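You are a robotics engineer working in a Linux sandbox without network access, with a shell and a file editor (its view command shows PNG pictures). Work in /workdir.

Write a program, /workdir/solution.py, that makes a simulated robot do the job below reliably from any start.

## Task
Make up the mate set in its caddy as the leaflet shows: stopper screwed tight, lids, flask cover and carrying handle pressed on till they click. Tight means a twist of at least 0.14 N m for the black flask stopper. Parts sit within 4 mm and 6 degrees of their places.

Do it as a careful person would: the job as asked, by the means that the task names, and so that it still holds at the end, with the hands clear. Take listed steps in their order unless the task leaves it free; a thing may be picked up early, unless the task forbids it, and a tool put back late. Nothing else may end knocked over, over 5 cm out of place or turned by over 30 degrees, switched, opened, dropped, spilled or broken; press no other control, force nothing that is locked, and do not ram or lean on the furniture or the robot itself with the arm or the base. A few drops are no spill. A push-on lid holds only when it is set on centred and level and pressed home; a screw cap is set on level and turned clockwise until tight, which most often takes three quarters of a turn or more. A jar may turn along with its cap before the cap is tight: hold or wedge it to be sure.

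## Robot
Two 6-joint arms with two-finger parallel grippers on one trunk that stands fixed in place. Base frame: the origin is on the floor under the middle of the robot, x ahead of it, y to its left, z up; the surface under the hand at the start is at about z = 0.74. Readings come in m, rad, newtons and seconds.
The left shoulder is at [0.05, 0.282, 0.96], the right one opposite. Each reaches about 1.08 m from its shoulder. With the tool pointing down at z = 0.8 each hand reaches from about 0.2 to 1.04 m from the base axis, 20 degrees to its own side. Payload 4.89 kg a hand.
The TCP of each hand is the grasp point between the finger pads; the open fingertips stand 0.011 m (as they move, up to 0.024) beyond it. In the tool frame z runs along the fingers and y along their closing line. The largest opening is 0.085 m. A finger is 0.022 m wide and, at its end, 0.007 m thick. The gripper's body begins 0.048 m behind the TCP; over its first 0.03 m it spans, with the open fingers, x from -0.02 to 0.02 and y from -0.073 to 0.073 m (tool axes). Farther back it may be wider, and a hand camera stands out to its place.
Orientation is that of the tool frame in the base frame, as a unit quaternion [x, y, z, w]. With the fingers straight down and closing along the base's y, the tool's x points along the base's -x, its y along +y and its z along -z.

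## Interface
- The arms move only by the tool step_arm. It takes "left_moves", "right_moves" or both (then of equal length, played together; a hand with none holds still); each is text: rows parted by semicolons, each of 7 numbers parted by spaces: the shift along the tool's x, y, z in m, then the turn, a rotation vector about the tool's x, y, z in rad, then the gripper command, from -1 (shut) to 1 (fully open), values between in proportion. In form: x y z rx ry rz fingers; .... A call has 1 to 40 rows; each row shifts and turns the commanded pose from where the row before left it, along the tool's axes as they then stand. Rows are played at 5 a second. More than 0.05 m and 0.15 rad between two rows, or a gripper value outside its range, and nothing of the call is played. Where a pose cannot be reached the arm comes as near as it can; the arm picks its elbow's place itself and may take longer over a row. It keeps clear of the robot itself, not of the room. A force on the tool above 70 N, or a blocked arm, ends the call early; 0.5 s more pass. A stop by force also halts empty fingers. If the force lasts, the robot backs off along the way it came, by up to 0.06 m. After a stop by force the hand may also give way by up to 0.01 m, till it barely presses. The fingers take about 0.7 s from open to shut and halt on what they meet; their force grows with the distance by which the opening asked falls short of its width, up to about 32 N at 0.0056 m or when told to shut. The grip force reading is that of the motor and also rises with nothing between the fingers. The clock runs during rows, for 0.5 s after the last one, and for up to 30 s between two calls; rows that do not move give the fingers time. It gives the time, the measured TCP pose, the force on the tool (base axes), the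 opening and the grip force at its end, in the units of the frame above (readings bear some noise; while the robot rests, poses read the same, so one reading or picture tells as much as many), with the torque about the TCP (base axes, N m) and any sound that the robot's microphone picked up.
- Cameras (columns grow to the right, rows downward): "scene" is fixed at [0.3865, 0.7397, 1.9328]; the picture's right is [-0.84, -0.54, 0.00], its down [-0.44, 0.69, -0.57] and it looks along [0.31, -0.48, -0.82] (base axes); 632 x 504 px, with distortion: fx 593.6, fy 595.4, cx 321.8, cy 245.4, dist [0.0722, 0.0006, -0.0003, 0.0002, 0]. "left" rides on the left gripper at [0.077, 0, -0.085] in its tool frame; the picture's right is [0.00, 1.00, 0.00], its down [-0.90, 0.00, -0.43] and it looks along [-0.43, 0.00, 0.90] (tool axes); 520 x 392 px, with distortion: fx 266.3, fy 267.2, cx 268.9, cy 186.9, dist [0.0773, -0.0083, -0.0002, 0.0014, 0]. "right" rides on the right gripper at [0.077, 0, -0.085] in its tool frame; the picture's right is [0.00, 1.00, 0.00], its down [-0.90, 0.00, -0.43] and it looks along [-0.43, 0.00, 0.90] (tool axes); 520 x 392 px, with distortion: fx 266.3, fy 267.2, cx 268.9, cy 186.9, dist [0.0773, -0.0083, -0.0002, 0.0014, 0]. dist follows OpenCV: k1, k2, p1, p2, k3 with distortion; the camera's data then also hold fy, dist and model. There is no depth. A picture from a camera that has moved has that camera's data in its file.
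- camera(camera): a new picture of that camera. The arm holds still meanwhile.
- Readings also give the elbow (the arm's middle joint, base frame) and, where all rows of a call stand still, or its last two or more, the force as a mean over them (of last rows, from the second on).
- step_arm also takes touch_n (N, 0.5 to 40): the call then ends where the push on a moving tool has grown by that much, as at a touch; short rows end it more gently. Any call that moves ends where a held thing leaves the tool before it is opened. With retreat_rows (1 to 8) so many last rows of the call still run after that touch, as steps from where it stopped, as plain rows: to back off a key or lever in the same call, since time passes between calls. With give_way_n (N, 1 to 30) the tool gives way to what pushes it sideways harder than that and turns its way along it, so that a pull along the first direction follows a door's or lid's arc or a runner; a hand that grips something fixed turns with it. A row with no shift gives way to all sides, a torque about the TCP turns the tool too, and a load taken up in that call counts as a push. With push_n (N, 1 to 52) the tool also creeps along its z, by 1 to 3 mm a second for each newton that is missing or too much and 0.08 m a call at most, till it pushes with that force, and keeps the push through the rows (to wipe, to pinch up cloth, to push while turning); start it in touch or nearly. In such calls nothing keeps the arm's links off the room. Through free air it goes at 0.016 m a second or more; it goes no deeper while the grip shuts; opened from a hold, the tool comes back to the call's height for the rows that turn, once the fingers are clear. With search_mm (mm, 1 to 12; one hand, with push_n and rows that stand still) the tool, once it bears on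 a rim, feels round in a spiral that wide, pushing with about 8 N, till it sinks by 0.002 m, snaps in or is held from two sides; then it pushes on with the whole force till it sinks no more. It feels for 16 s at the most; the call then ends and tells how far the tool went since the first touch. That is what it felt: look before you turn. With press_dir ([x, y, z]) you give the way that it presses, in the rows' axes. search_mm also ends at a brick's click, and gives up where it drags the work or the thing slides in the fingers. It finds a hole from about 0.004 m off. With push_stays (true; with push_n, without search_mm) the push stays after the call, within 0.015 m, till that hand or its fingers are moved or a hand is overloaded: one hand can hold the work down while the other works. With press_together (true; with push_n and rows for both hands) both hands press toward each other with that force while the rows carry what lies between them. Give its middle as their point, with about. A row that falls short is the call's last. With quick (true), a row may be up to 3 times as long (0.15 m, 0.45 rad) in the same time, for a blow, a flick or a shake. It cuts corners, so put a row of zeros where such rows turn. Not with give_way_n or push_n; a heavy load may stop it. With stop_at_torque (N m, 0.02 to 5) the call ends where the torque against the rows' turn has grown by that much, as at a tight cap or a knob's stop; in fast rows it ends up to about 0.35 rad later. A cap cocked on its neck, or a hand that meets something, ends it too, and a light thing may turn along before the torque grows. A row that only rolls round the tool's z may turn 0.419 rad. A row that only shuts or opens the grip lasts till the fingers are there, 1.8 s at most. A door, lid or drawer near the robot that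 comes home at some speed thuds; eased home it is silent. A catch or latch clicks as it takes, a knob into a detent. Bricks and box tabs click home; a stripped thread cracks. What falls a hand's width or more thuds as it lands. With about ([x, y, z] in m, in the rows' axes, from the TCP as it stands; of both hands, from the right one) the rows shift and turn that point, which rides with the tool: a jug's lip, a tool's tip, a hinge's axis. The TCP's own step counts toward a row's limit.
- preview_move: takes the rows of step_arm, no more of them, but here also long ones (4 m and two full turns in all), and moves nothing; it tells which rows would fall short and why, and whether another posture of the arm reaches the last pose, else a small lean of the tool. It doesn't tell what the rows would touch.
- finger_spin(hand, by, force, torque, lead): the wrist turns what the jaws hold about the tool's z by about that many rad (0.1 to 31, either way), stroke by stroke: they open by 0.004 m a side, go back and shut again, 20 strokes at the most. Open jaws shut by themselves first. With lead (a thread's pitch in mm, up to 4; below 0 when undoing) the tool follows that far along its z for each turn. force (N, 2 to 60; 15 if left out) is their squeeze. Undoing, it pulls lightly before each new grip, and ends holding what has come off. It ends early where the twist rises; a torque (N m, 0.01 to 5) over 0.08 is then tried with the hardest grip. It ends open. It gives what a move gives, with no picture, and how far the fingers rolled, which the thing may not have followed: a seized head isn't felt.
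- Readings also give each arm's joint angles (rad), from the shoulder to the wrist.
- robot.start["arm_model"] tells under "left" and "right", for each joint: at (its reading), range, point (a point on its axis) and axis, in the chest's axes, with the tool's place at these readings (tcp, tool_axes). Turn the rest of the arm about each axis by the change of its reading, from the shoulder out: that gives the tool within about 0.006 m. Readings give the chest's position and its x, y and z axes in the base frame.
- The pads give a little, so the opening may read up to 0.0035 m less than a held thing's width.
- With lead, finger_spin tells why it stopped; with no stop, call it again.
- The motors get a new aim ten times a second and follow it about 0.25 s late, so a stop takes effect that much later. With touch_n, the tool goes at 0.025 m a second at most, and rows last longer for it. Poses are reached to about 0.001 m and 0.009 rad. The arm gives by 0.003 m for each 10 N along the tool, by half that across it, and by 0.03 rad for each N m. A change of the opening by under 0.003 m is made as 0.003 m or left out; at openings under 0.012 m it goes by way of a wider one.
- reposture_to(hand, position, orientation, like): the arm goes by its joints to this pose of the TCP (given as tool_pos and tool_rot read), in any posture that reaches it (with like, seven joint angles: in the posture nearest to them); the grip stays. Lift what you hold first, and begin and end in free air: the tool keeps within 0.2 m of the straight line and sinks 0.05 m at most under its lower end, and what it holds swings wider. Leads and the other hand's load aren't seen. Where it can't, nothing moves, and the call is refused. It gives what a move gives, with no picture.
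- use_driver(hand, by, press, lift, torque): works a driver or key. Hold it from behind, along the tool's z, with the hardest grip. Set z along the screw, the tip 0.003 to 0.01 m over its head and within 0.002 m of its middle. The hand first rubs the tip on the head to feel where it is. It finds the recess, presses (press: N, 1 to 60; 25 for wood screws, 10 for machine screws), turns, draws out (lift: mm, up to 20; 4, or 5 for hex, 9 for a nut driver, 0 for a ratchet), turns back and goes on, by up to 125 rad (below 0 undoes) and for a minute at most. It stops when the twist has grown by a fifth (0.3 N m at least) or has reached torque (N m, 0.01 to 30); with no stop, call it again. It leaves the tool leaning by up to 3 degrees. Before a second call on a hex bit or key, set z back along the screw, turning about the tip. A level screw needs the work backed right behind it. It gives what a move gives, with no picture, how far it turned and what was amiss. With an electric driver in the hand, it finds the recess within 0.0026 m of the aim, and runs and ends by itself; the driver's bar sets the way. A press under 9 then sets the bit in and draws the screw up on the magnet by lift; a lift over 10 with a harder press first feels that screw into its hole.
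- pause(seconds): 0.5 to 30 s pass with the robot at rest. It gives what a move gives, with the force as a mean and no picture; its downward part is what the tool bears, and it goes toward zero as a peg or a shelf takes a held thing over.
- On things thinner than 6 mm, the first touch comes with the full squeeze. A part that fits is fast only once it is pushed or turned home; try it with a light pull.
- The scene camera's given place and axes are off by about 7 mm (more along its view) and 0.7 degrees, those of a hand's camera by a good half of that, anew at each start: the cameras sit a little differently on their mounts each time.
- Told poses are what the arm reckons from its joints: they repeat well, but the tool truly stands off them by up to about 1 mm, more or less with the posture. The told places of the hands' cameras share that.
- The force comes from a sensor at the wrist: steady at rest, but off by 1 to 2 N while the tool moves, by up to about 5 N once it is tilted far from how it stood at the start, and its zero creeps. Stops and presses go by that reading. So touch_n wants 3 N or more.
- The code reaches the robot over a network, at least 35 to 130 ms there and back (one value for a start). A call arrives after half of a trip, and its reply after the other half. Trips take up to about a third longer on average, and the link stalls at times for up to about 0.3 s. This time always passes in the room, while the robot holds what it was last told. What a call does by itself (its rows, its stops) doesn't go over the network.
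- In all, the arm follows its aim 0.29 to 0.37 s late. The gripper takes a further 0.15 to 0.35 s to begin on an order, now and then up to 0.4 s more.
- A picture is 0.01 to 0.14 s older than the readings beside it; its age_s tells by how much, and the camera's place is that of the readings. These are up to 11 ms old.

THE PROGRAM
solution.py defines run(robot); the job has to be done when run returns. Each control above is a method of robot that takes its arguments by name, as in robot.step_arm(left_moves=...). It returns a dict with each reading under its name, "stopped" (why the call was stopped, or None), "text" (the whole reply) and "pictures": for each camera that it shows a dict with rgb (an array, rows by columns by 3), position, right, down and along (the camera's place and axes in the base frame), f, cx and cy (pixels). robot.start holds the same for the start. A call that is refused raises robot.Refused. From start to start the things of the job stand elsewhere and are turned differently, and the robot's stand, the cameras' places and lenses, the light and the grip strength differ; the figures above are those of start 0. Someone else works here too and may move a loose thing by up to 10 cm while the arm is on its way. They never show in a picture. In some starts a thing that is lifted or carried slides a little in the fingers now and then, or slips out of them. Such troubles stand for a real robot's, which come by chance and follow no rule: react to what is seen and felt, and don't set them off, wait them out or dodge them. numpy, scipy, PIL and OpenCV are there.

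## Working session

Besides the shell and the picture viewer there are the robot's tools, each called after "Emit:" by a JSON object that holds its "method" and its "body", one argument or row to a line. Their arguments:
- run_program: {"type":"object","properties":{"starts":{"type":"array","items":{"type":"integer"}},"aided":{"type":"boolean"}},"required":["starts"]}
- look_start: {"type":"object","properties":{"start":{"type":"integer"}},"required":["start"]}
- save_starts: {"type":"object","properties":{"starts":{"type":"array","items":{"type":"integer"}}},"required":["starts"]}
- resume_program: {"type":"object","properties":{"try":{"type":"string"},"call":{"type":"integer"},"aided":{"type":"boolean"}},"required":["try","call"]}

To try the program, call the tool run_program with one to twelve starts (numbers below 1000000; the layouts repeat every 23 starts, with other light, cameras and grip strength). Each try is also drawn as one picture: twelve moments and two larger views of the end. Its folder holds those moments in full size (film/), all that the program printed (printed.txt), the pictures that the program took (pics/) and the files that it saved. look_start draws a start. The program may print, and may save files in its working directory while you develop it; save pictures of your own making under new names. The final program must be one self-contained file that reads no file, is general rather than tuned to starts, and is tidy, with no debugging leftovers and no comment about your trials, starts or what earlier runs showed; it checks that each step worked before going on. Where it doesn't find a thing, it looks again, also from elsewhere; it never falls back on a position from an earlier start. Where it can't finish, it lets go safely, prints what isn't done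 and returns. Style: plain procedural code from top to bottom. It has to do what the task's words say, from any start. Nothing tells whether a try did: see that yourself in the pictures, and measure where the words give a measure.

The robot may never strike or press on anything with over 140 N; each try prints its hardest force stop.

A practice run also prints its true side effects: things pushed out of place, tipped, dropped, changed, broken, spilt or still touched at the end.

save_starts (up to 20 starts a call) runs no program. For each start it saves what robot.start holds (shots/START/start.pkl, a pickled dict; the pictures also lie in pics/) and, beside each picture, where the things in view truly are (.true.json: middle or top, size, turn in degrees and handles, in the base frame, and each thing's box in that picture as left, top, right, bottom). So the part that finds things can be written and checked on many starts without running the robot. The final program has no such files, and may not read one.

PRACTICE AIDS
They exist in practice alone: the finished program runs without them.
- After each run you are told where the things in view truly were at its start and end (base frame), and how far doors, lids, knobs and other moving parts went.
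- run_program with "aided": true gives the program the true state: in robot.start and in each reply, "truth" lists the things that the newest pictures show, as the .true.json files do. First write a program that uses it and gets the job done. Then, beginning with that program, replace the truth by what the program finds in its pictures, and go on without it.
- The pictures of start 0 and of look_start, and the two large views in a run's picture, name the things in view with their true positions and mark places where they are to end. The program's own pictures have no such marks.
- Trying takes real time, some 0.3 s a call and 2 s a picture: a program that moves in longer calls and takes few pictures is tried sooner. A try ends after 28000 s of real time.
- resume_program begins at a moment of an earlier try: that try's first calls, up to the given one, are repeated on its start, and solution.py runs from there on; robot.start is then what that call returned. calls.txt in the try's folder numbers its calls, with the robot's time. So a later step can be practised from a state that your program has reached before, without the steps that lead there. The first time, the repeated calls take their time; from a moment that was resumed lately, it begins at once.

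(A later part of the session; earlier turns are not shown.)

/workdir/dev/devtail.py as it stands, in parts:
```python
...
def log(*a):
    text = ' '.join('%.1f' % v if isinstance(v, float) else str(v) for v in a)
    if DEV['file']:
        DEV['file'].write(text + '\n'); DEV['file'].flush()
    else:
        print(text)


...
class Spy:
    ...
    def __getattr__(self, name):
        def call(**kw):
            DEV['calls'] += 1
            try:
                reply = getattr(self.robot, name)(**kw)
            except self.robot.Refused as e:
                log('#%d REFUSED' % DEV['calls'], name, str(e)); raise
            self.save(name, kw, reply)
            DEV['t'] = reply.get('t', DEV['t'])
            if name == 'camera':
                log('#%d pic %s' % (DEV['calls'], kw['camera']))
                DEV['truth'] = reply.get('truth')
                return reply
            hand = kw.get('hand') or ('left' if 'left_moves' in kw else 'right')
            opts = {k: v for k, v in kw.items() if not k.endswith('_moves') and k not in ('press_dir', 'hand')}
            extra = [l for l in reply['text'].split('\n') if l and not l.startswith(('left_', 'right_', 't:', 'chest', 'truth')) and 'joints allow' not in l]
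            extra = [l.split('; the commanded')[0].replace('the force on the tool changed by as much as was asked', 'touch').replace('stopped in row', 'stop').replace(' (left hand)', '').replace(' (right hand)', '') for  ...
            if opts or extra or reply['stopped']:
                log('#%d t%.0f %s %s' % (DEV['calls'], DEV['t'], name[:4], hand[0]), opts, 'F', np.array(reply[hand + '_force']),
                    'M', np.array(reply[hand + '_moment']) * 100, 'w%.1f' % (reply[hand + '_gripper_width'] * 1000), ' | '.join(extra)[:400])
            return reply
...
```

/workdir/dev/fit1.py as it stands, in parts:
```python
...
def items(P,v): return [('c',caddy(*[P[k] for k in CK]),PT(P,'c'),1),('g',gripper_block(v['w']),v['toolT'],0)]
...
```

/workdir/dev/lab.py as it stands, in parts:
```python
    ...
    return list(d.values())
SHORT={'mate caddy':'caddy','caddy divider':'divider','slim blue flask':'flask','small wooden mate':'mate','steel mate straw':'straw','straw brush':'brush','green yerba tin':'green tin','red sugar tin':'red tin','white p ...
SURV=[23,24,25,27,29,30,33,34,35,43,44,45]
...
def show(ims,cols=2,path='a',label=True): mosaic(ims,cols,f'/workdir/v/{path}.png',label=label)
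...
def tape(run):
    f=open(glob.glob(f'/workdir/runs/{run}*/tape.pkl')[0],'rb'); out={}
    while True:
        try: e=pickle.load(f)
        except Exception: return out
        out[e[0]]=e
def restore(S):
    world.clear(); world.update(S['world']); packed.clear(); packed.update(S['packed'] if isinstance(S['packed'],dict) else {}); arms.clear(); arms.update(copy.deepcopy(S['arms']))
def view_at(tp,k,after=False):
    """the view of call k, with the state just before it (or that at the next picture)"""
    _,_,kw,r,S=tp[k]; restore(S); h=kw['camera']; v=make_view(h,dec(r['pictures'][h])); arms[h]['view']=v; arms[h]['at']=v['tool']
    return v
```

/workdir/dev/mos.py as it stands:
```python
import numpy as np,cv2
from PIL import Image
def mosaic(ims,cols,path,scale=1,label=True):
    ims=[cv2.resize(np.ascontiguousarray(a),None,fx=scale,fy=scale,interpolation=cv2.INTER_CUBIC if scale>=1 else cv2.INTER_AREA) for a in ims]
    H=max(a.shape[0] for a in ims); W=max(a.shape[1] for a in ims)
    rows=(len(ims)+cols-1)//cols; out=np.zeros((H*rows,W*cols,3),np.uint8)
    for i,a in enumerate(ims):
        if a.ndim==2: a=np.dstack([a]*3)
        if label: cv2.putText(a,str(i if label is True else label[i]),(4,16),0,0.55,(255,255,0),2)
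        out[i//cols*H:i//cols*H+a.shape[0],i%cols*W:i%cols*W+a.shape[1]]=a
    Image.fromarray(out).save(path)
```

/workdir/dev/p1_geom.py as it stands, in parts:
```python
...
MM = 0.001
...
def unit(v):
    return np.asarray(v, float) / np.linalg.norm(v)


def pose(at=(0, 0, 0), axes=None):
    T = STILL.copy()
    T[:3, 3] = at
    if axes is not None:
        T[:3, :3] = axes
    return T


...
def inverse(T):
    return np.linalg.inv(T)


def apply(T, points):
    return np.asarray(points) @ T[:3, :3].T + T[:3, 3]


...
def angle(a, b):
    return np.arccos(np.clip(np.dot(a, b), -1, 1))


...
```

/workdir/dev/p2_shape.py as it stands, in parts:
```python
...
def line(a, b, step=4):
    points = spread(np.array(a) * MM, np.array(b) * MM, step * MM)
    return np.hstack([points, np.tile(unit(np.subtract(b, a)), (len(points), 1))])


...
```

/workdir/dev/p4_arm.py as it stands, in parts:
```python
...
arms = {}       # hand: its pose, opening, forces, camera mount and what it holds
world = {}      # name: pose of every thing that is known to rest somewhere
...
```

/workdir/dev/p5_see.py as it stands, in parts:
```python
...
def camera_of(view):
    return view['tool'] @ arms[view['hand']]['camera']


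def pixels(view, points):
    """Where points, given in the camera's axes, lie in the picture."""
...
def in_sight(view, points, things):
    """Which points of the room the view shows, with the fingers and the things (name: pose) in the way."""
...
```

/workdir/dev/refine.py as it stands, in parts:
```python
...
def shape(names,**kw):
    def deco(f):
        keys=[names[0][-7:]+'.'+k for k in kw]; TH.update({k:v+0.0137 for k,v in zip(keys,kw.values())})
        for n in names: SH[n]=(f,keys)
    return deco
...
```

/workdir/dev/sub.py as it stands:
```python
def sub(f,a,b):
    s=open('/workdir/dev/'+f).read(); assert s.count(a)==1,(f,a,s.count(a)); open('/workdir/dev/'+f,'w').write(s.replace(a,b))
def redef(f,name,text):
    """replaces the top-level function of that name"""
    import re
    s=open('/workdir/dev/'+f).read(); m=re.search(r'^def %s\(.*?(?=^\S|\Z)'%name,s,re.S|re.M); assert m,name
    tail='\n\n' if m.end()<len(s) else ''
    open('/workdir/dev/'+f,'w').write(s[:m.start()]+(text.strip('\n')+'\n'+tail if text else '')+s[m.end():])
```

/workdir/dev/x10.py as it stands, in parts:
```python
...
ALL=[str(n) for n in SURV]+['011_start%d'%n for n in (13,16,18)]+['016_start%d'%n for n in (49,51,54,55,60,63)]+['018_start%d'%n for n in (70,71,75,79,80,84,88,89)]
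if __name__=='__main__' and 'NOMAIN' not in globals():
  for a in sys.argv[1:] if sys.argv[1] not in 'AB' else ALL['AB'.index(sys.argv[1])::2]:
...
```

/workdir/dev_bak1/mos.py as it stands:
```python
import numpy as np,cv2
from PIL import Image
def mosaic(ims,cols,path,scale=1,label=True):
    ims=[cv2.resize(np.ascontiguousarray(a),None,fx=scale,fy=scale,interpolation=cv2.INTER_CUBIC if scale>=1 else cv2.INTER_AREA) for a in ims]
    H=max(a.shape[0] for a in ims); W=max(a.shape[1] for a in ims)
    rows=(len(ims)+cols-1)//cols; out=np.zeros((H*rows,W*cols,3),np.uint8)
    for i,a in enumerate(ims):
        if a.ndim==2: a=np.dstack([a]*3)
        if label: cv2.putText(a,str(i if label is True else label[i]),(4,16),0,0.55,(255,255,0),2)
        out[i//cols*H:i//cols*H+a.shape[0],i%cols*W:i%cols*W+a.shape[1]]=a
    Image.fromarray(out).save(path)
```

```bash
cd /workdir/runs; sed -n '/==== straw/,$p' 019_start51/log.txt | grep -v "^#.*pic\|^  [a-z]* *[a-z0-9]* \[.*y-\?[0-9]* T\|^mount\|packed\|  near [^sc]" | cut -c1-190 | head -70
```

```text
==== straw call 446 t 977
plan straw left pitch 0 lean 0/0 roll 4/60 open 31/31 room 12.2/9.0 to [741.8  52.3 746. ]
  far straw [2.1 1.4 0. ] [ 0.  0. -0.] n43 e67 w64 c49
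#451 t988 step l {'touch_n': 6} F [-0.3 -0.9  0.5] M [15. -5.  1.] w30.0 
  near straw [-0.1 -0.1  0. ] [-0.  0.  0.] n105 e65 w50 c48
width 6.8 6.6
grip off [-0.2  0.4 -0.1 -0.1 -0.7  0.7]
  load straw [ 1.1  0.  -0.7] [-0.   2.5  0. ] n43 e60 w45 c50
     held est-true [ 2.1  1.7 -1.9] T3/0
  load straw [ 0.3 -0.   0.1] [ 0.   0.1 -0. ] n45 e63 w62 c65
     held est-true [-0.  -0.3 -1.5] T0/3
  near caddy [-0.4  0.6  0. ] [-0.  0.  0.] n304 e58 w55 c91
  load straw [ 2.2  0.1 -0.4] [-0.   1.4  0. ] n44 e68 w66 c64
     held est-true [ 1.5  0.9 -1.9] T1/3
     host caddy est-true [0.7 0.9 0. ] T0/0
#462 t1005 step l {'touch_n': 5} F [-0.1 -0.4  0.6] M [ 4. -3.  3.] w6.8 stop 6: touch
  load straw [ 1.2  0.  -0.3] [ 0.   0.7 -0. ] n43 e66 w65 c64
     held est-true [ 2.7  1.7 -1.9] T1/4
touch (0, 0) 45.9 [-2.3  0.2 45.9 -0.4 11.5  1.7]
#465 t1007 step l {'touch_n': 5} F [-0.6 -0.8  0.8] M [12. -7.  0.] w6.8 stop 3: touch
touch (0, 1) 46.1 [-0.   1.1 46.1  1.6 -2.2 -0. ]
#467 t1010 step l {'touch_n': 5} F [-0.9 -0.8  0.2] M [ 10. -12.   1.] w6.8 stop 3: touch
touch (0, -1) 46.2 [ 1.  -0.8 46.2  1.6 -2.2 -0. ]
#469 t1012 step l {'touch_n': 5} F [-0.5 -0.9  0.9] M [ 13. -11.   0.] w6.8 stop 4: touch
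touch (1.3, 0) 46.2 [ 1.4  0.4 46.2  3.5 -2.9  0. ]
#471 t1014 step l {'touch_n': 5} F [-0.7 -1.1  1. ] M [ 16. -11.   2.] w6.8 stop 3: touch
touch (-1.3, 0) 46.0 [-1.6 -0.5 46.  -4.5  4.4 -0.3]
#473 t1016 step l {'touch_n': 5} F [-1.  -0.7  0.7] M [ 10. -15.   2.] w6.8 stop 3: touch
touch (1.4, 1.8) 46.3 [ 1.   1.5 46.3 -2.6  3.7 -0.2]
#475 t1018 step l {'touch_n': 5} F [-0.2 -1.1  0.4] M [15. -8.  1.] w6.8 stop 4: touch
touch (-1.4, -1.8) 45.9 [-2.5 -1.4 45.9  3.   1.6  0. ]
#477 t1021 step l {'touch_n': 5} F [ 0.  -1.   0.3] M [15.  1.  0.] w6.8 stop 3: touch
touch (1.4, -1.8) 46.3 [ 1.7 -1.4 46.3  4.2 -1.   0.1]
#479 t1023 step l {'touch_n': 5} F [-0.4 -1.1  1. ] M [16. -8.  1.] w6.8 stop 3: touch
touch (-1.4, 1.8) 45.9 [-1.   2.2 45.9  4.2 -1.   0.1]
#481 t1025 step l {'touch_n': 5} F [-0.7 -1.2  0.9] M [ 21. -10.   0.] w6.8 stop 4: touch
touch (0, 3) 46.0 [ 0.3  2.3 46.  -9.2 -2.4 -0.5]
#483 t1027 step l {'touch_n': 5} F [-0.4 -1.1  1.5] M [15. -8.  1.] w6.8 stop 3: touch
touch (0, -3) 46.3 [ 0.4 -3.2 46.3  2.3 -0.3 -0. ]
TROUBLE the straw does not go in
  near caddy [-1.  -1.4  0.1] [-0.   0.  -0.1] n446 e59 w54 c70
  far brush [2.1 6.2 0. ] [ 0. -0. -0.] n26 e76 w56 c81
straw MISSING
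==== straw call 500 t 1069
  load straw [-0.6 -0.1  0.1] [ 0.  -0.4 -0. ] n45 e60 w60 c64
     held est-true [ 2.2  1.7 -1.2] T0/5
  near caddy [1.2 1.2 0. ] [-0.   0.   0.1] n299 e58 w53 c91
  load straw [ 1.1 -0.  -0.3] [ 0.   0.6 -0. ] n45 e63 w62 c65
     held est-true [ 2.6  2.4 -1.5] T1/4
     host caddy est-true [0.9 0.8 0. ] T0/0
#508 t1089 step l {'touch_n': 5} F [-0.7 -1.2  0.9] M [ 14. -16.   1.] w6.8 stop 6: touch
  load straw [ 1.1  0.1 -0.3] [-0.   0.6  0. ] n46 e60 w60 c63
     held est-true [ 3.7  3.3 -1.5] T1/5
touch (0, 0) 46.3 [-1.8  0.6 46.3  3.3  8.5  0.3]
#511 t1092 step l {'touch_n': 5} F [-1.4 -1.   0.7] M [ 16. -16.   0.] w6.8 stop 3: touch
touch (0, 1) 46.6 [-0.3  0.8 46.6 -1.5  0.  -1.9]
#513 t1094 step l {'touch_n': 5} F [-0.7 -1.4  0.1] M [ 17. -15.   3.] w6.8 stop 3: touch
touch (0, -1) 46.6 [ 0.2 -0.7 46.5 -1.5  0.  -1.9]
#515 t1096 step l {'touch_n': 5} F [-0.6 -0.1  1.1] M [ -1. -16.   2.] w6.8 stop 4: touch
touch (1.3, 0) 46.6 [ 1.7 -0.3 46.5 -1.5  0.  -1.9]
#517 t1098 step l {'touch_n': 5} F [-1.  -1.4  0.5] M [ 19. -11.   0.] w6.8 stop 3: touch
touch (-1.3, 0) 46.4 [-1.9 -0.9 46.4 -1.9 -0.   7. ]
#519 t1100 step l {'touch_n': 5} F [-0.9 -1.   0.4] M [ 11. -17.   2.] w6.8 stop 3: touch
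touch (1.4, 1.8) 46.8 [ 1.6  3.2 46.8  5.9 -2.8  0.4]
#521 t1102 step l {'touch_n': 5} F [-0.4 -0.6  1. ] M [10. -5.  2.] w6.8 stop 3: touch
touch (-1.4, -1.8) 46.4 [-1.5 -2.4 46.4 -1.5  0.  -1.9]
#523 t1105 step l {'touch_n': 5} F [-1.2 -0.1  0.6] M [  1. -18.   3.] w6.8 stop 3: touch
touch (1.4, -1.8) 46.6 [ 1.6 -2.  46.5 -1.5  0.  -1.9]
#525 t1107 step l {'touch_n': 5} F [-1.9 -0.9  0.6] M [ 10. -28.   1.] w6.8 stop 3: touch
touch (-1.4, 1.8) 46.5 [-1.   2.2 46.5 -1.5  0.  -1.9]
```

```bash
cd /workdir/dev; export OMP_NUM_THREADS=1 OPENBLAS_NUM_THREADS=1; cat pic.py; sed -n '/==== straw/,$p' ../runs/019_start51/log.txt | grep "^#.*pic" | head -8 | tr '\n' ' '; python pic.py 019_start51 449 455 457 460 463
```

```text
# pic.py run call[:x0,y0,x1,y1][r] ... : overlay with the state at the NEXT picture (i.e. after fits); 'r' = raw
exec(open('/workdir/dev/lab.py').read())
tp=tape(sys.argv[1]); ims=[]; labs=[]; sc=float(os.environ.get('S',1.5))
for a in sys.argv[2:]:
    raw=a.endswith('r'); a=a.rstrip('r'); k,*c=a.split(':'); k=int(k); c=[int(x) for x in c[0].split(',')] if c else None
    v=view_at(tp,k); h=v['hand']
    if not raw:
        if arms[h]['held']: confirm_load(h,v)
        if 'caddy' in world and in_sight(v,apply(world['caddy'],MODELS['caddy']['edges'][:,:3]),{}).sum()>50: confirm('caddy',[v])
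    if raw:
        im=cv2.resize(np.clip(v['image']*float(os.environ.get('G',1)),0,255).astype(np.uint8),None,fx=sc,fy=sc,interpolation=cv2.INTER_CUBIC)
        if c: im=im[int(c[1]*sc):int(c[3]*sc),int(c[0]*sc):int(c[2]*sc)]
    else: im=overlay(v,scale=sc,crop=c)
    ims.append(im); labs.append(k)
show(ims,int(os.environ.get('C',2)),label=labs)
#449 pic left #452 pic left #455 pic left #457 pic left #460 pic left #463 pic left #490 pic right #492 pic right Traceback (most recent call last):
  File "/workdir/dev/pic.py", line 13, in <module>
    else: im=overlay(v,scale=sc,crop=c)
             ~~~~~~~^^^^^^^^^^^^^^^^^^^
  File "<string>", line 27, in overlay
  File "/workdir/dev/p5_see.py", line 90, in edge_marks
    real &= in_sight(view, apply(T, points), things)
            ~~~~~~~~^^^^^^^^^^^^^^^^^^^^^^^^^^^^^^^^
  File "/workdir/dev/p5_see.py", line 76, in in_sight
    solid = [(MODELS[name], T) for name, T in things.items() if 'kind' in MODELS[name]]
                                                                          ~~~~~~^^^^^^
KeyError: 'beyond'
```

```bash
cd /workdir/dev; export OMP_NUM_THREADS=1 OPENBLAS_NUM_THREADS=1; cat > /tmp/e.py <<'E'
exec(open('/workdir/dev/sub.py').read())
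sub('lab.py',"world.update(S['world']); packed","world.update(S['world']); world.pop('beyond',None); world['table']=world['table'] if world['table'][0,3] else pose([0.611,0.05,0.74]); packed")
E
python /tmp/e.py; S=2 C=2 python pic.py 019_start51 449:140,60,400,330r 455:140,60,400,330 460:140,60,400,330 463:140,60,400,330r
```

```text
  load straw [ 1.1  0.  -0.7] [-0.   2.5  0. ] n43 e60 w45 c50
  load straw [ 2.2  0.1 -0.4] [-0.   1.4  0. ] n44 e68 w66 c64
  near caddy [-0.  -0.1 -0. ] [ 0.  0. -0.] n290 e59 w58 c84
```

View /workdir/v/a.png

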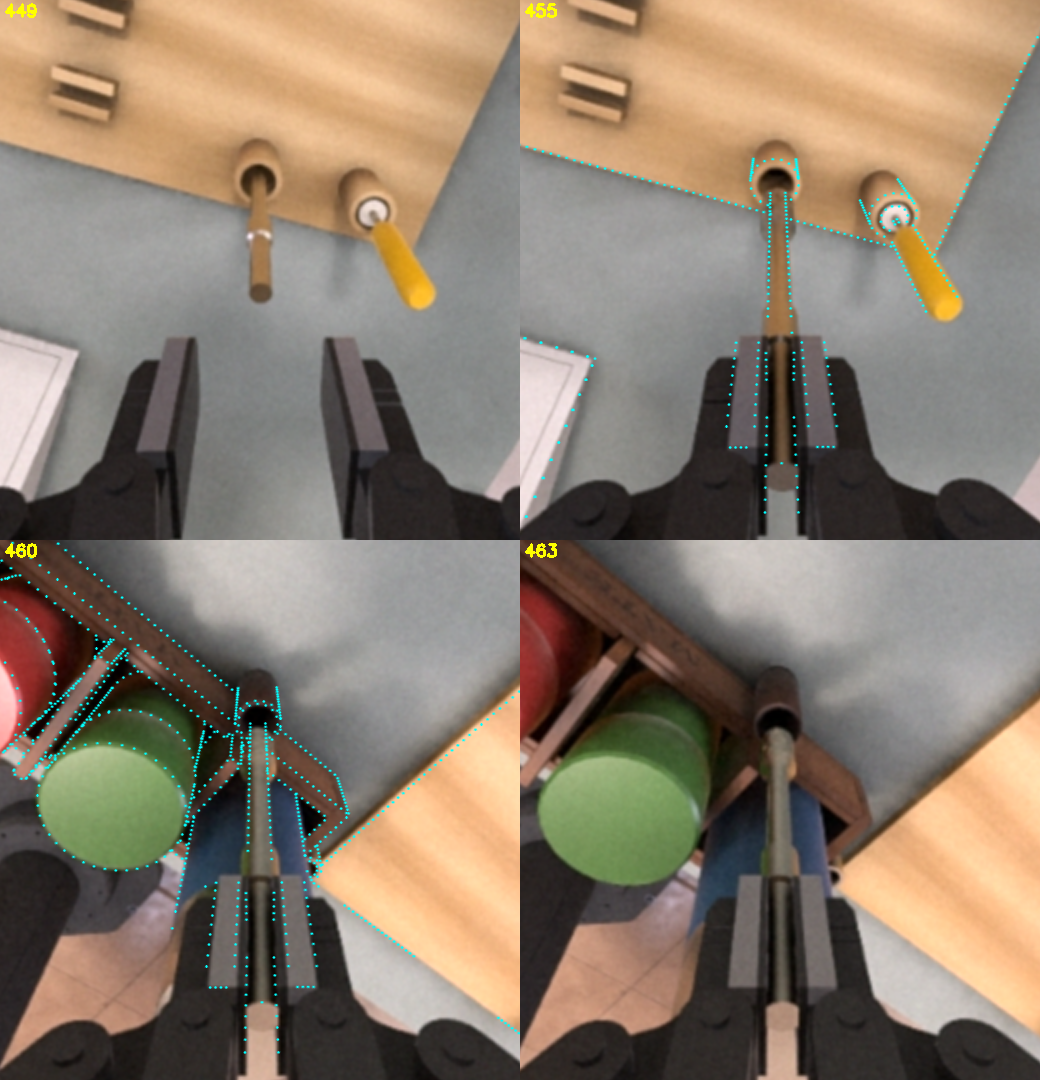

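```bash
cd /workdir/dev; export OMP_NUM_THREADS=1 OPENBLAS_NUM_THREADS=1; cat > x33.py <<'E'
# unroll a held round thing: picture resampled along its axis (mm grid)
exec(open('/workdir/dev/lab.py').read())
def unroll(v,T,lo=-15,hi=165,s=5):
    eye=apply(inverse(T),camera_of(v)[:3,3]); side=unit(np.cross(Z,eye))
    zs,ys=np.meshgrid(np.arange(lo,hi,1/s),np.arange(-14,14,1/s)); P=(zs[...,None]*Z+ys[...,None]*side)*MM
    u=pixels(v,apply(inverse(camera_of(v))@T,P)).astype(np.float32); o=np.clip(cv2.remap(v['image'],u,None,cv2.INTER_CUBIC),0,255).astype(np.uint8)
    for z in range(0,hi,10): cv2.line(o,((z-lo)*s,0),((z-lo)*s,8),(0,255,255),1); cv2.putText(o,str(z),((z-lo)*s-8,20),0,0.35,(0,255,255))
    for y in (-10,-5,0,5,10): cv2.line(o,(0,(y+14)*s),(10,(y+14)*s),(0,255,255),1)
    cv2.putText(o,'%.0f deg'%np.degrees(angle(unit(eye-Z*0.03),Z)),(12,130),0,0.5,(255,255,0))
    return o
if __name__=='__main__':
  ims=[]
  for run in sys.argv[2:]:
    tp=tape(run); nm=sys.argv[1]; c=0
    for k,e in tp.items():
        if e[1]=='camera':
            v=view_at(tp,k)
            if nm in v['loads'] and in_sight(v,apply(v['loads'][nm],[Z*0.02]),{})[0] and (c<2 or arms[v['hand']]['held']!=nm) and c<4: ims.append(unroll(v,v['loads'][nm])); c+=1
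  show(ims,1,label=False)
E
python x33.py straw 019_start51 019_start80 019_start79
```

```text
(no output)
```

View /workdir/v/a.png

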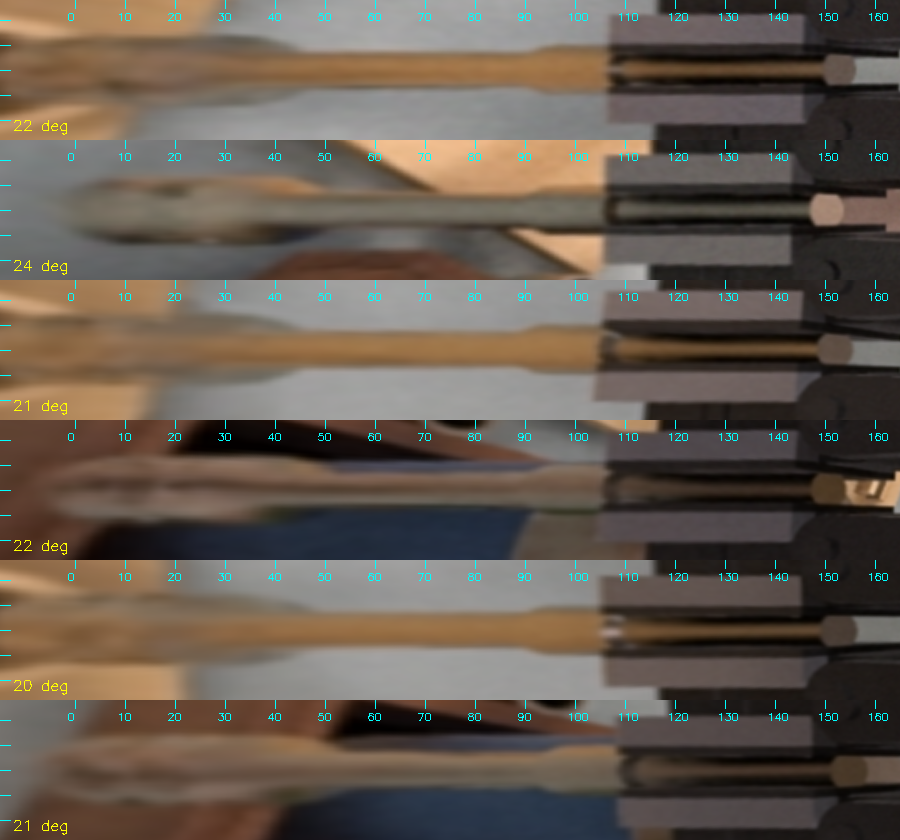

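```bash
cd /workdir/dev; export OMP_NUM_THREADS=1 OPENBLAS_NUM_THREADS=1; for r in 71 79; do sed -n '/==== brush/,/TROUBLE/p' ../runs/019_start$r/log.txt | cut -c1-150 | head -32 | grep -v "held\|host\|grip off\|width"; done; python x33.py brush 019_start71 019_start80
```

```text
==== brush call 677 t 1571
plan brush left pitch 0 lean 0/0 roll -0/24 open 36/36 room 12.1/12.1 to [660.4   3.2 746. ]
#678 t1573 step l {} F [-0.1 -0.6 -1.1] M [ 9. -2.  1.] w36.0 hardest press of base, trunk or arm so far: 71 N | stops so far: 3
#679 t1577 step l {} F [-0.2 -0.2 -0.5] M [ 1. -3.  4.] w36.0 hardest press of base, trunk or arm so far: 71 N | stops so far: 3
#680 pic left
  near brush [-0.4 -0.4  0. ] [ 0.  0. -0.] n36 e87 w80 c67
#681 t1578 step l {} F [-0.1 -0.6 -0.2] M [ 7. -1.  3.] w36.0 hardest press of base, trunk or arm so far: 71 N | stops so far: 3
#682 t1581 step l {'touch_n': 6} F [ 0.1 -0.8 -0.4] M [12.  2.  2.] w36.0 hardest press of base, trunk or arm so far: 71 N | stops so far: 3
#683 pic left
  near brush [-0.1 -0.   0. ] [-0. -0.  0.] n83 e88 w87 c78
#684 t1583 step l {} F [-0.2 -0.4 -0.7] M [ 8. -3.  2.] w11.6 hardest press of base, trunk or arm so far: 71 N | stops so far: 3
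#685 t1585 step l {} F [-0.3 -0.7 -1.2] M [12. -5.  2.] w11.6 hardest press of base, trunk or arm so far: 71 N | stops so far: 3
#686 pic left
  load brush [-0.7  0.   2.5] [-0.  -1.3 -0. ] n40 e75 w73 c63
#687 t1591 step l {} F [ 0.  -1.1 -0.3] M [15.  1.  3.] w11.6 hardest press of base, trunk or arm so far: 71 N | stops so far: 3
#688 pic left
  load brush [ 0.3  0.  -0.6] [-0.  -0.2 -0. ] n40 e77 w75 c53
  near caddy [0.5 0.1 0.1] [-0. -0. -0.] n310 e71 w64 c78
#689 t1594 step l {} F [-0.6 -1.  -0.3] M [ 16. -10.   4.] w11.6 hardest press of base, trunk or arm so far: 71 N | stops so far: 3
#690 t1595 step l {} F [-0.2 -0.2 -0.6] M [ 4. -4.  3.] w11.6 hardest press of base, trunk or arm so far: 71 N | stops so far: 3
#691 pic left
  load brush [ 0.2  0.1 -0.5] [-0.   0.2 -0. ] n39 e80 w78 c53
#692 t1596 step l {} F [-0.2 -1.  -0.6] M [13. -4.  3.] w11.6 hardest press of base, trunk or arm so far: 71 N | stops so far: 3
#693 t1602 step l {'touch_n': 5} F [ 0.1 -0.7  0. ] M [9. 0. 5.] w11.6 hardest press of base, trunk or arm so far: 71 N | stops so far: 3 | stop 21: t
touch (0, 0) -0.9 [ 0.   0.8 -0.9  1.3  4.8  0.3]
#694 t1603 step l {'push_n': 5} F [-0.9 -0.3  6. ] M [19. 12.  3.] w11.6 hardest press of base, trunk or arm so far: 71 N | stops so far: 3
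==== brush call 531 t 1177
plan brush left pitch 0 lean 0/0 roll -3/13 open 36/36 room 12.1/11.9 to [672.1 -87.8 746.4]
#532 t1178 step l {} F [ 0.5 -0.3  0.5] M [ 1.  6. -1.] w36.0 hardest press of base, trunk or arm so far: 80 N | stops so far: 3
#533 t1182 step l {} F [1.1 0.3 0.6] M [-8. 12.  2.] w36.0 hardest press of base, trunk or arm so far: 80 N | stops so far: 3
#534 pic left
  near brush [ 0.7 -0.8  0. ] [ 0.  0. -0.] n34 e84 w80 c66
#535 t1184 step l {} F [0.7 0.2 1. ] M [-5.  9.  1.] w36.0 hardest press of base, trunk or arm so far: 80 N | stops so far: 3
#536 t1187 step l {'touch_n': 6} F [0.7 0.1 0.6] M [-4.  8.  2.] w36.0 hardest press of base, trunk or arm so far: 80 N | stops so far: 3
#537 pic left
  near brush [-0.1 -0.1  0. ] [ 0. -0. -0.] n81 e87 w86 c75
#538 t1189 step l {} F [0.8 0.2 0.5] M [-5.  8.  2.] w11.9 hardest press of base, trunk or arm so far: 80 N | stops so far: 3
#539 t1190 step l {} F [0.9 0.2 0.1] M [-6. 11.  0.] w11.9 hardest press of base, trunk or arm so far: 80 N | stops so far: 3
#540 pic left
  load brush [-0.9  0.   2.9] [-0.  -0.9 -0. ] n40 e75 w72 c56
#541 t1197 step l {} F [0.4 0.4 0.8] M [-7.  3. -1.] w11.9 hardest press of base, trunk or arm so far: 80 N | stops so far: 3
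#542 pic left
  load brush [ 0.4 -0.1 -0.6] [ 0.  -0.4  0. ] n38 e79 w71 c53
  near caddy [-0.1  0.2  0.4] [-0.  -0.   0.1] n334 e67 w58 c86
#543 t1200 step l {} F [ 0.6 -0.1  0.7] M [-2.  6.  2.] w11.9 hardest press of base, trunk or arm so far: 80 N | stops so far: 3
#544 t1201 step l {} F [ 0.6 -0.1  0.9] M [0. 5. 0.] w11.9 hardest press of base, trunk or arm so far: 80 N | stops so far: 3
#545 pic left
  load brush [ 0.3 -0.  -0.7] [0.  0.2 0. ] n38 e82 w75 c56
#546 t1202 step l {} F [0.6 0.1 1.2] M [-4.  6. -1.] w11.9 hardest press of base, trunk or arm so far: 80 N | stops so far: 3
#547 t1208 step l {'touch_n': 5} F [ 0.9 -0.1  1.6] M [-1.  9. -1.] w11.9 hardest press of base, trunk or arm so far: 80 N | stops so far: 3 | stop 21
touch (0, 0) -0.8 [-0.2 -0.  -0.8  0.1 -4.2  3.9]
#548 t1209 step l {'push_n': 5} F [0.4 0.6 5.5] M [-4.  8.  0.] w11.9 hardest press of base, trunk or arm so far: 80 N | stops so far: 3
```

View /workdir/v/a.png

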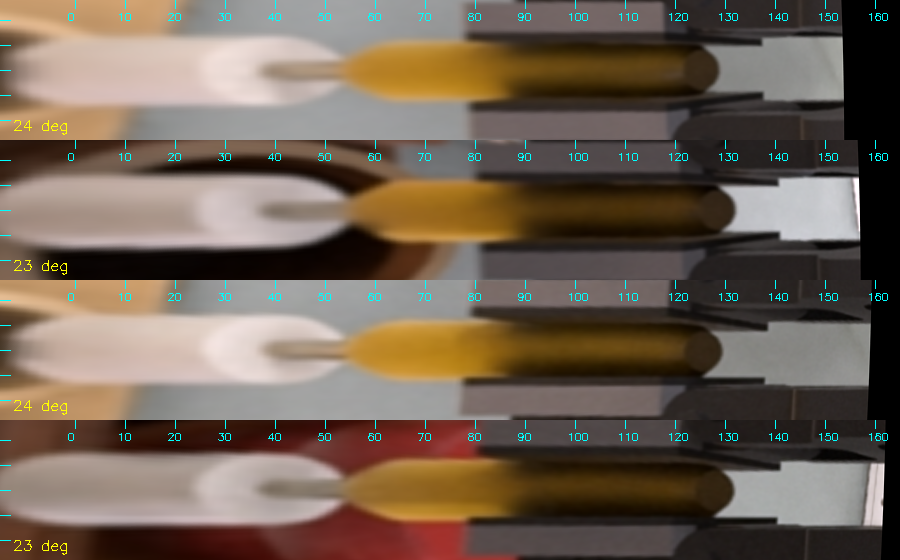

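```bash
cd /workdir/dev; export OMP_NUM_THREADS=1 OPENBLAS_NUM_THREADS=1; cat > lg.sh <<'E'
# lg.sh run from to : log lines, short
sed -n "$2,$3p" /workdir/runs/$1/log.txt | sed 's/ hardest press of base[^|]*|* *stops so far: [0-9]* *|*//' | grep -v "step . {} F.* w[0-9.]* *$\|^mount\|^  [a-z0-9 ]* \[.*\] y-\?[0-9]* T" | cut -c1-${W:-140}
E
sed -i "s/and 'joints allow' not in l\]/and 'joints allow' not in l and not l.startswith(('hardest press', 'stops so far'))]/" devtail.py
for r in 71 79; do n=$(grep -n "TROUBLE the brush" ../runs/019_start$r/log.txt | head -1 | cut -d: -f1); bash lg.sh 019_start$r $((n-8)) $n; done; echo; bash lg.sh 019_start71 618 640; echo;  bash lg.sh 019_start51 312 329
```

```text
touch (0, 0) -0.9 [ 0.   0.8 -0.9  1.3  4.8  0.3]
#694 t1603 step l {'push_n': 5} F [-0.9 -0.3  6. ] M [19. 12.  3.] w11.6
pressed 5 -1.0
#697 pic left
  near caddy [-0.1 -0.1  0.1] [-0.  -0.   0.1] n313 e68 w62 c81
  near brush [-5.2  0.6  0. ] [-0. -0.  0.] n31 e80 w48 c54
TROUBLE the brush does not sit in its place
touch (0, 0) -0.8 [-0.2 -0.  -0.8  0.1 -4.2  3.9]
#548 t1209 step l {'push_n': 5} F [0.4 0.6 5.5] M [-4.  8.  0.] w11.9
pressed 5 -0.8
#551 pic left
  near caddy [0.  0.2 0.4] [-0. -0. -0.] n325 e70 w61 c81
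  near brush [-5.   1.8 -0. ] [ 0. -0.  0.] n31 e80 w50 c52
TROUBLE the brush does not sit in its place

#361 pic left
#363 pic left
#366 pic left
  inspect mate [0.2 0.2 0.3] [ 0.1  0.1 35.4] n411 e84 w80 c83
     rest mate [702.5 332.7 791.2] est-true [0.5 0.7 0.2] T0/0
plan mate left pitch 0 lean 0/0 roll -1/-65 open 80/80 room 12.1/12.1 to [708.1 -31.  748.6]
#369 pic left
  near mate [ 0. -0.  0.] [-0.1  0.2  0. ] n129 e76 w69 c53
#371 t941 step l {'touch_n': 6} F [ 0.  -0.6  0.4] M [9. 3. 2.] w80.4
#372 pic left
  near mate [ 0.2 -0.  -0.1] [-0.  -0.3 -0. ] n270 e43 w36 c34
TROUBLE the fingers did not get hold of the mate

twist 23.0
twist 27.0
twist 27.0
twist 74.0
#267 pic left
   truth [('e flask', 40.0, [0.748, 0.89]), ('stopper', -124.0, [0.877, 0.906])]
  TRUTH black flask stopper [-101.    -2.5  152. ] T 0 ftz [0.877, 0.906] est-true [ 1.5  0.6 -0.4]
==== pourer 1 call 270 t 592
#273 pic right
#275 pic right
#277 pic right
  inspect pourer 1 [-1.   0.2  2. ] [-1.5 18.7 65.2] n223 e79 w76 c79
     rest pourer 1 [882.3 -29.5 759.7] est-true [-0.7 -0.5  1.7] T15/16
plan pourer 1 left pitch 0 lean 15/0 roll 0/-50 open 42/42 room 5.6/5.6 to [691.5  85.5 817.2]
#281 pic left
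  near pourer 1 [-0.1  1.5 -0. ] [ 0.1  0.  -0.1] n72 e15 w13 c9
TROUBLE the pourer 1 is not where it should be
#285 pic left
```

```bash
cd /workdir/dev; export OMP_NUM_THREADS=1 OPENBLAS_NUM_THREADS=1; grep -h "TRUTH.*\(straw\|brush\)" ../runs/01[1-9]*/log.txt | cut -c1-80 | head -14;  bash lg.sh 019_start75 322 343; bash lg.sh 019_start75 372 386
```

```text
  TRUTH steel mate straw [-68.  -51.5  81. ] T 0 ftz [0.746, 0.896] est-true [-1
  TRUTH straw brush [ 68.  -49.5  68. ] T 0 ftz [0.746, 0.871] est-true [1.9 0.4
  TRUTH steel mate straw [-69.  -50.5  81. ] T 0 ftz [0.746, 0.896] est-true [-1
  TRUTH straw brush [ 67.  -49.5  68. ] T 0 ftz [0.746, 0.871] est-true [-1.9 -0
  TRUTH steel mate straw [-67.  -51.5  81. ] T 2 ftz [0.746, 0.896] est-true [2.
  TRUTH straw brush [ 69.  -49.5  68. ] T 0 ftz [0.746, 0.871] est-true [ 1.2  0
  TRUTH steel mate straw [-69.  -49.5  81. ] T 0 ftz [0.746, 0.896] est-true [1.
  TRUTH straw brush [ 67.  -50.5  68. ] T 0 ftz [0.746, 0.871] est-true [-0.1 -0
  TRUTH steel mate straw [-68.7 -49.3  81. ] T 0 ftz [0.746, 0.896] est-true [0.
  TRUTH straw brush [ 67.9 -51.4  68. ] T 0 ftz [0.746, 0.871] est-true [ 0.4 -0
  TRUTH steel mate straw [-68.1 -49.4  81. ] T 0 ftz [0.746, 0.896] est-true [-1
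  TRUTH straw brush [ 67.  -51.2  68. ] T 0 ftz [0.746, 0.871] est-true [-4.1 -1
touch (0, 0) 0.2 [ 0.3 -0.   0.2 -2.6  1.5 -2.3]
#242 t560 step l {'push_n': 6} F [-1.2 -0.5  4.5] M [8. 2. 3.] w55.9 
pressed 6 0.1
#245 pic left
  near caddy [ 0.2 -0.1 -0. ] [-0. -0.  0.] n322 e67 w66 c86
  near flask [ 0.7 -0.7  0.2] [0.  0.1 0. ] n136 e74 w71 c72
  TRUTH slim blue flask [-102.5   -0.    79. ] T 0 ftz [0.748, 0.89] est-true [ 0.9 -0.2  0.2]
==== stopper call 245 t 564
#248 pic left
#250 pic left
#252 pic left
  inspect stopper [-0.3  0.1 -0. ] [ 0.  -0.   1.6] n206 e64 w65 c94
     rest stopper [915.8 434.3 754.5] est-true [ 0.8 -0.7  0.5] T180/180
plan stopper left pitch 115 lean 65/27 roll 51/-165 open 52/52 room 6.3/6.5 to [759.5 175.  770.1]
#255 pic left
  near stopper [-0.1  0.9 -0. ] [ 0. -0.  0.] n67 e60 w54 c91
#257 t603 step l {'touch_n': 6} F [0.8 0.4 2. ] M [16.  0. -4.] w52.0 
#258 pic left
  near stopper [-0.1 -0.2 -0.1] [ 0. -0.  0.] n138 e58 w55 c94
width 38.9 28.0
TROUBLE the fingers did not get hold of the stopper
#265 pic left
  near pourer 2 [ 0.1  0.  -0.1] [-0. -0. -0.] n207 e87 w84 c93
  near cover [-0.2  0.1 -0. ] [ 0.2 -0.1  0.4] n221 e59 w56 c75
```

```bash
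cd /workdir/dev; export OMP_NUM_THREADS=1 OPENBLAS_NUM_THREADS=1; bash lg.sh 019_start30 168 312 | grep -v "^#.*pic\|  packed\|  near [^r]\|  far [^r]" | head -60; grep -n "TROUBLE\|plan red\|rest red" ../runs/019_start89/log.txt | cut -c1-150
```

```text
touch (0, 0) 0.3 [ 0.7 -0.5  0.3  0.   0.6 -2. ]
#133 t293 step l {'push_n': 6} F [-3.9 -1.2  4.5] M [ 16. -38.  40.] w56.9 
pressed 6 0.2
  TRUTH green yerba tin [-33.   -0.5  46. ] T 0 ftz [0.748, 0.824] est-true [-0.1  1.4 -0.1]
==== red tin call 136 t 297
plan red tin right pitch 15 lean 15/15 roll -157/116 open 79/79 room 12.0/2.6 to [690.8 157.4 747.9]
  near red tin [-0.9  0.3  0.2] [ 0.  0. -0.] n111 e84 w80 c50
#142 t315 step r {'touch_n': 6} F [-0.2 -0.3  0.6] M [ 5. -2.  2.] w79.2 
  near red tin [-0.1  0.1  0.7] [-0. -0.  0.] n250 e76 w71 c54
width 56.9 55.2
grip off [ 0.1 -0.3  0.4  0.3 -2.8  0.3]
  load red tin [ 0.3  0.1 -0.4] [0.  0.3 0. ] n140 e76 w69 c55
     held est-true [-1.4 -0.4  1. ] T0/0
#147 t322 step r {} F [ 0.2 -0.2 -0.5] M [4. 2. 0.] w32.4 stop 10: the held thing left the tool
TROUBLE the red tin slipped out of the fingers
  near right board [-0.  -0.1  0.5] [ 0.2  0.1 -0. ] n642 e81 w78 c85
  near red lid [ 0.1  0.1 -0.1] [-0.   0.  -0.1] n203 e73 w67 c97
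==== red tin call 176 t 399
  inspect red tin [-0.8 -1.2  0.3] [ 2.7 -1.5  0.8] n285 e65 w62 c95
     rest red tin [1033.3 -113.7  778.7] est-true [-0.7 -0.7 -0.3] T89/90
plan red tin right pitch 105 lean 47/37 roll 130/11 open 69/62 room 6.3/1.4 to [873.  115.  767.6]
  near red tin [ 0.5 -1.2 -0.5] [-0.5  0.4 -0.3] n122 e70 w66 c88
#188 t434 step r {'touch_n': 6} F [-2.6 -0.1  0.6] M [  9. -21.  10.] w69.0 
  near red tin [-1.   0.8  0.8] [ 0.1 -0.1 -0.2] n252 e68 w66 c85
width 56.9 55.2
grip off [-0.4 -0.1  1.6 -0.1  3.1  2.3]
#191 t438 step r {} F [-2.5  1.   0.4] M [ -8. -23.  -2.] w0.0 stop 3: the held thing left the tool
TROUBLE the red tin slipped out of the fingers
  near right board [-0.2  0.1 -0.3] [ 0.1  0.1 -0. ] n511 e85 w81 c85
  near red lid [-0.2 -0.2 -0. ] [-0.   0.4  0. ] n166 e62 w57 c74
==== red tin call 222 t 505
TROUBLE the red tin is not where it should be
95:TROUBLE the divider 2 slipped out of the fingers
237:     rest red tin [1010.  -161.7  784.5] est-true [-1.  -0.7  0.5] T18/18
238:plan red tin right pitch 45 lean 28/45 roll -156/-68 open 79/79 room 2.7/4.6 to [737.1  48.4 748.9]
250:TROUBLE the red tin slipped out of the fingers
305:TROUBLE the right hand did not arrive: stopped in row 26 (right hand): the arm was blocked (forearm on something outside); the commanded pose is n
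378:TROUBLE the red tin is not where it should be
451:TROUBLE the red tin is not where it should be
522:TROUBLE the red tin is not where it should be
593:TROUBLE the red tin is not where it should be
666:TROUBLE the red tin is not where it should be
```

```bash
cd /workdir/dev; export OMP_NUM_THREADS=1 OPENBLAS_NUM_THREADS=1; grep -n "red tin" ../runs/019_start30/log.txt | sed -n '12,40p' | cut -c1-130; python - <<'E'
exec(open('/workdir/dev/lab.py').read())
for run in ('019_start30','019_start89'):
    tp=tape(run); last=None
    for k,e in tp.items():
        tr=e[3].get('truth'); th=(tr['things'] if isinstance(tr,dict) else tr) or []
        for t in th:
            if 'red sugar' in t['name'] and (last is None or np.linalg.norm(np.subtract(t['centre'],last))>0.004): last=t['centre']; print(run,k,'t%.0f'%tp[k][3].get('t',0),t['centre'],t['tilt'],t['yaw'])
E
python -c "
import cv2
a=cv2.imread('/workdir/runs/019_start30/film.png'); b=cv2.imread('/workdir/runs/019_start89/film.png'); print(a.shape)
h=a.shape[0]; import numpy as np
cv2.imwrite('/workdir/v/a.png',cv2.resize(np.vstack([a[int(h*.6):],b[int(h*.6):]]),None,fx=0.8,fy=0.8))"
```

```text
247:plan red tin right pitch 105 lean 47/37 roll 130/11 open 69/62 room 6.3/1.4 to [873.  115.  767.6]
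249:  near red tin [ 0.5 -1.2 -0.5] [-0.5  0.4 -0.3] n122 e70 w66 c88
252:  near red tin [-1.   0.8  0.8] [ 0.1 -0.1 -0.2] n252 e68 w66 c85
256:TROUBLE the red tin slipped out of the fingers
303:  red tin [1145.5   28.3  767.6] y-132 T90 n84 e45 w38 c56
310:==== red tin call 222 t 505
311:TROUBLE the red tin is not where it should be
358:red tin MISSING
365:==== red tin call 253 t 573
366:TROUBLE the red tin is not to be seen
412:red tin MISSING
419:==== red tin call 281 t 651
420:TROUBLE the red tin is not to be seen
466:red tin MISSING
473:==== red tin call 309 t 728
474:TROUBLE the red tin is not to be seen
521:red tin MISSING
528:==== red tin call 339 t 797
529:TROUBLE the red tin is not to be seen
019_start30 0 t0 [1.005, -0.228, 0.789] 0 -109.0
019_start30 145 t319 [1.005, -0.228, 0.849] 0 -109.0
019_start30 147 t322 [1.038, -0.117, 0.779] 90 137.0
019_start30 148 t324 [1.034, -0.113, 0.779] 90 139.0
019_start30 191 t438 [1.236, -0.139, 0.769] 90 -21.0
019_start30 192 t439 [1.409, -0.208, 0.769] 90 -21.0
019_start30 193 t440 [1.472, -0.231, 0.768] 90 180.0
019_start89 0 t0 [1.011, -0.161, 0.784] 18 -56.0
019_start89 180 t398 [1.011, -0.162, 0.844] 18 -56.0
019_start89 182 t400 [1.074, -0.113, 0.769] 90 -62.0
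019_start89 183 t401 [1.093, -0.148, 0.769] 90 -62.0
019_start89 184 t402 [1.113, -0.185, 0.769] 90 118.0
019_start89 185 t403 [1.115, -0.189, 0.769] 90 118.0
(1000, 1280, 3)
```

View /workdir/v/a.png

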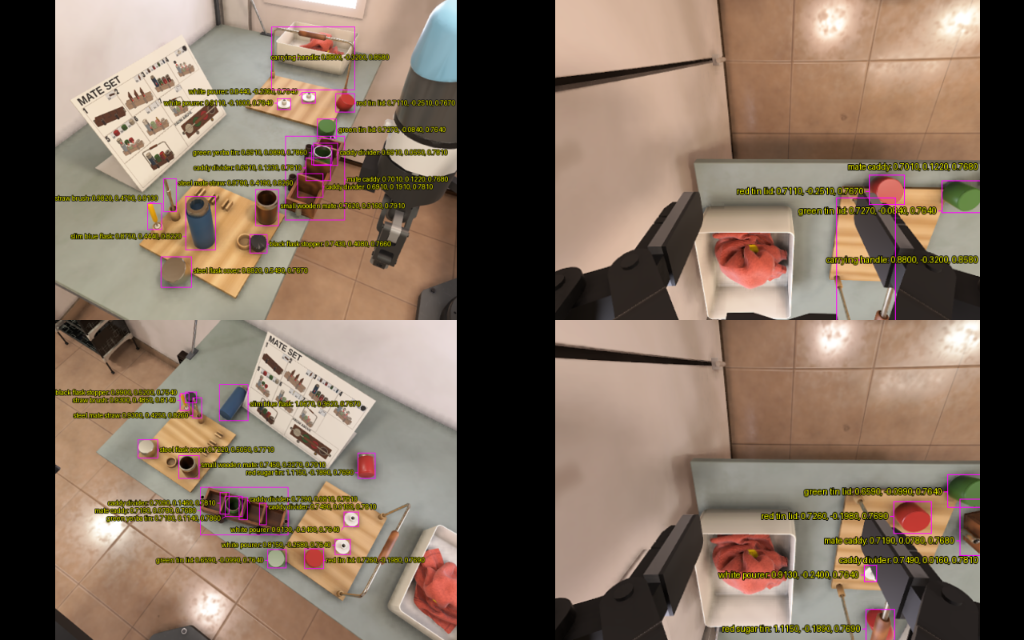

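```bash
cd /workdir/dev; export OMP_NUM_THREADS=1 OPENBLAS_NUM_THREADS=1; cat > x34.py <<'E'
exec(open('/workdir/dev/lab.py').read())
for d in sorted(sum([glob.glob(f'/workdir/runs/{r}*') for r in sys.argv[1:]],[])):
    try: L=open(d+'/log.txt').read().split('\n'); tp=tape(d.split('/')[-1])
    except Exception: continue
    lifts=sum(l.startswith('grip off') for l in L); out=[]; z0=None; t0=0; last=None
    if not lifts: continue
    for k,(n,what,kw,r,st) in tp.items():
        if what=='step_arm':
            h='left' if 'left_moves' in kw else 'right'; p=np.array(r[h+'_tool_pos'])
            if kw[h+'_moves'].endswith('-1.000000') and kw[h+'_moves'].count(';')==1 and np.abs(np.array(kw[h+'_moves'].split(';')[0].split()[:6],float)).max()==0 and last!='shut': p0,t0=p,r['t']; last='shut'
            elif not kw[h+'_moves'].endswith('-1.000000'): last=None
            if 'left the tool' in str(r['stopped']):
                nm=[e[4]['arms'][h]['held'] for m,e in tp.items() if m<k and e[4]][-1]
                out.append('#%d %s dz%.0f dxy%.0f dt%.1f w%.0f'%(k,nm,(p-p0)[2]*1000,np.hypot(*(p-p0)[:2])*1000,r['t']-t0,r[h+'_gripper_width']*1000))
    moved=sum(('not where it should be' in l or 'did not get hold' in l) for l in L)
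    slides=sum(1 for l in L if l.startswith('  load') and float(l.split('[')[1].split(']')[0].split()[2])>3.5)
    print(d[-11:],'lifts',lifts,'slides',slides,'moved',moved,'|','; '.join(out))
E
python x34.py 01
```

```text
010_start13 lifts 9 slides 0 moved 0 | 
010_start16 lifts 2 slides 0 moved 0 | 
011_start13 lifts 17 slides 0 moved 0 | 
011_start16 lifts 17 slides 0 moved 0 | 
011_start18 lifts 9 slides 0 moved 0 | #135 None dz60 dxy1 dt1.5 w45
012_start13 lifts 1 slides 0 moved 0 | 
013_start13 lifts 1 slides 0 moved 0 | 
014_start13 lifts 1 slides 0 moved 4 | 
016_start49 lifts 15 slides 0 moved 5 | #365 pourer 2 dz121 dxy16 dt3.2 w0
016_start51 lifts 9 slides 0 moved 1 | 
016_start54 lifts 3 slides 0 moved 0 | 
016_start55 lifts 4 slides 0 moved 5 | #202 None dz0 dxy0 dt0.0 w0; #336 None dz0 dxy0 dt0.0 w1
016_start60 lifts 26 slides 0 moved 3 | 
016_start63 lifts 13 slides 0 moved 1 | 
019_start23 lifts 9 slides 1 moved 7 | 
019_start30 lifts 7 slides 0 moved 1 | #147 red tin dz68 dxy69 dt4.4 w32; #191 None dz60 dxy1 dt1.6 w0
019_start51 lifts 23 slides 0 moved 10 | 
019_start71 lifts 23 slides 0 moved 8 | #75 divider 2 dz84 dxy128 dt4.7 w0
019_start75 lifts 8 slides 0 moved 8 | 
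019_start79 lifts 19 slides 1 moved 0 | 
019_start80 lifts 20 slides 0 moved 2 | 
019_start89 lifts 7 slides 0 moved 5 | #75 divider 2 dz59 dxy0 dt2.2 w0; #182 red tin dz113 dxy10 dt3.4 w45
```

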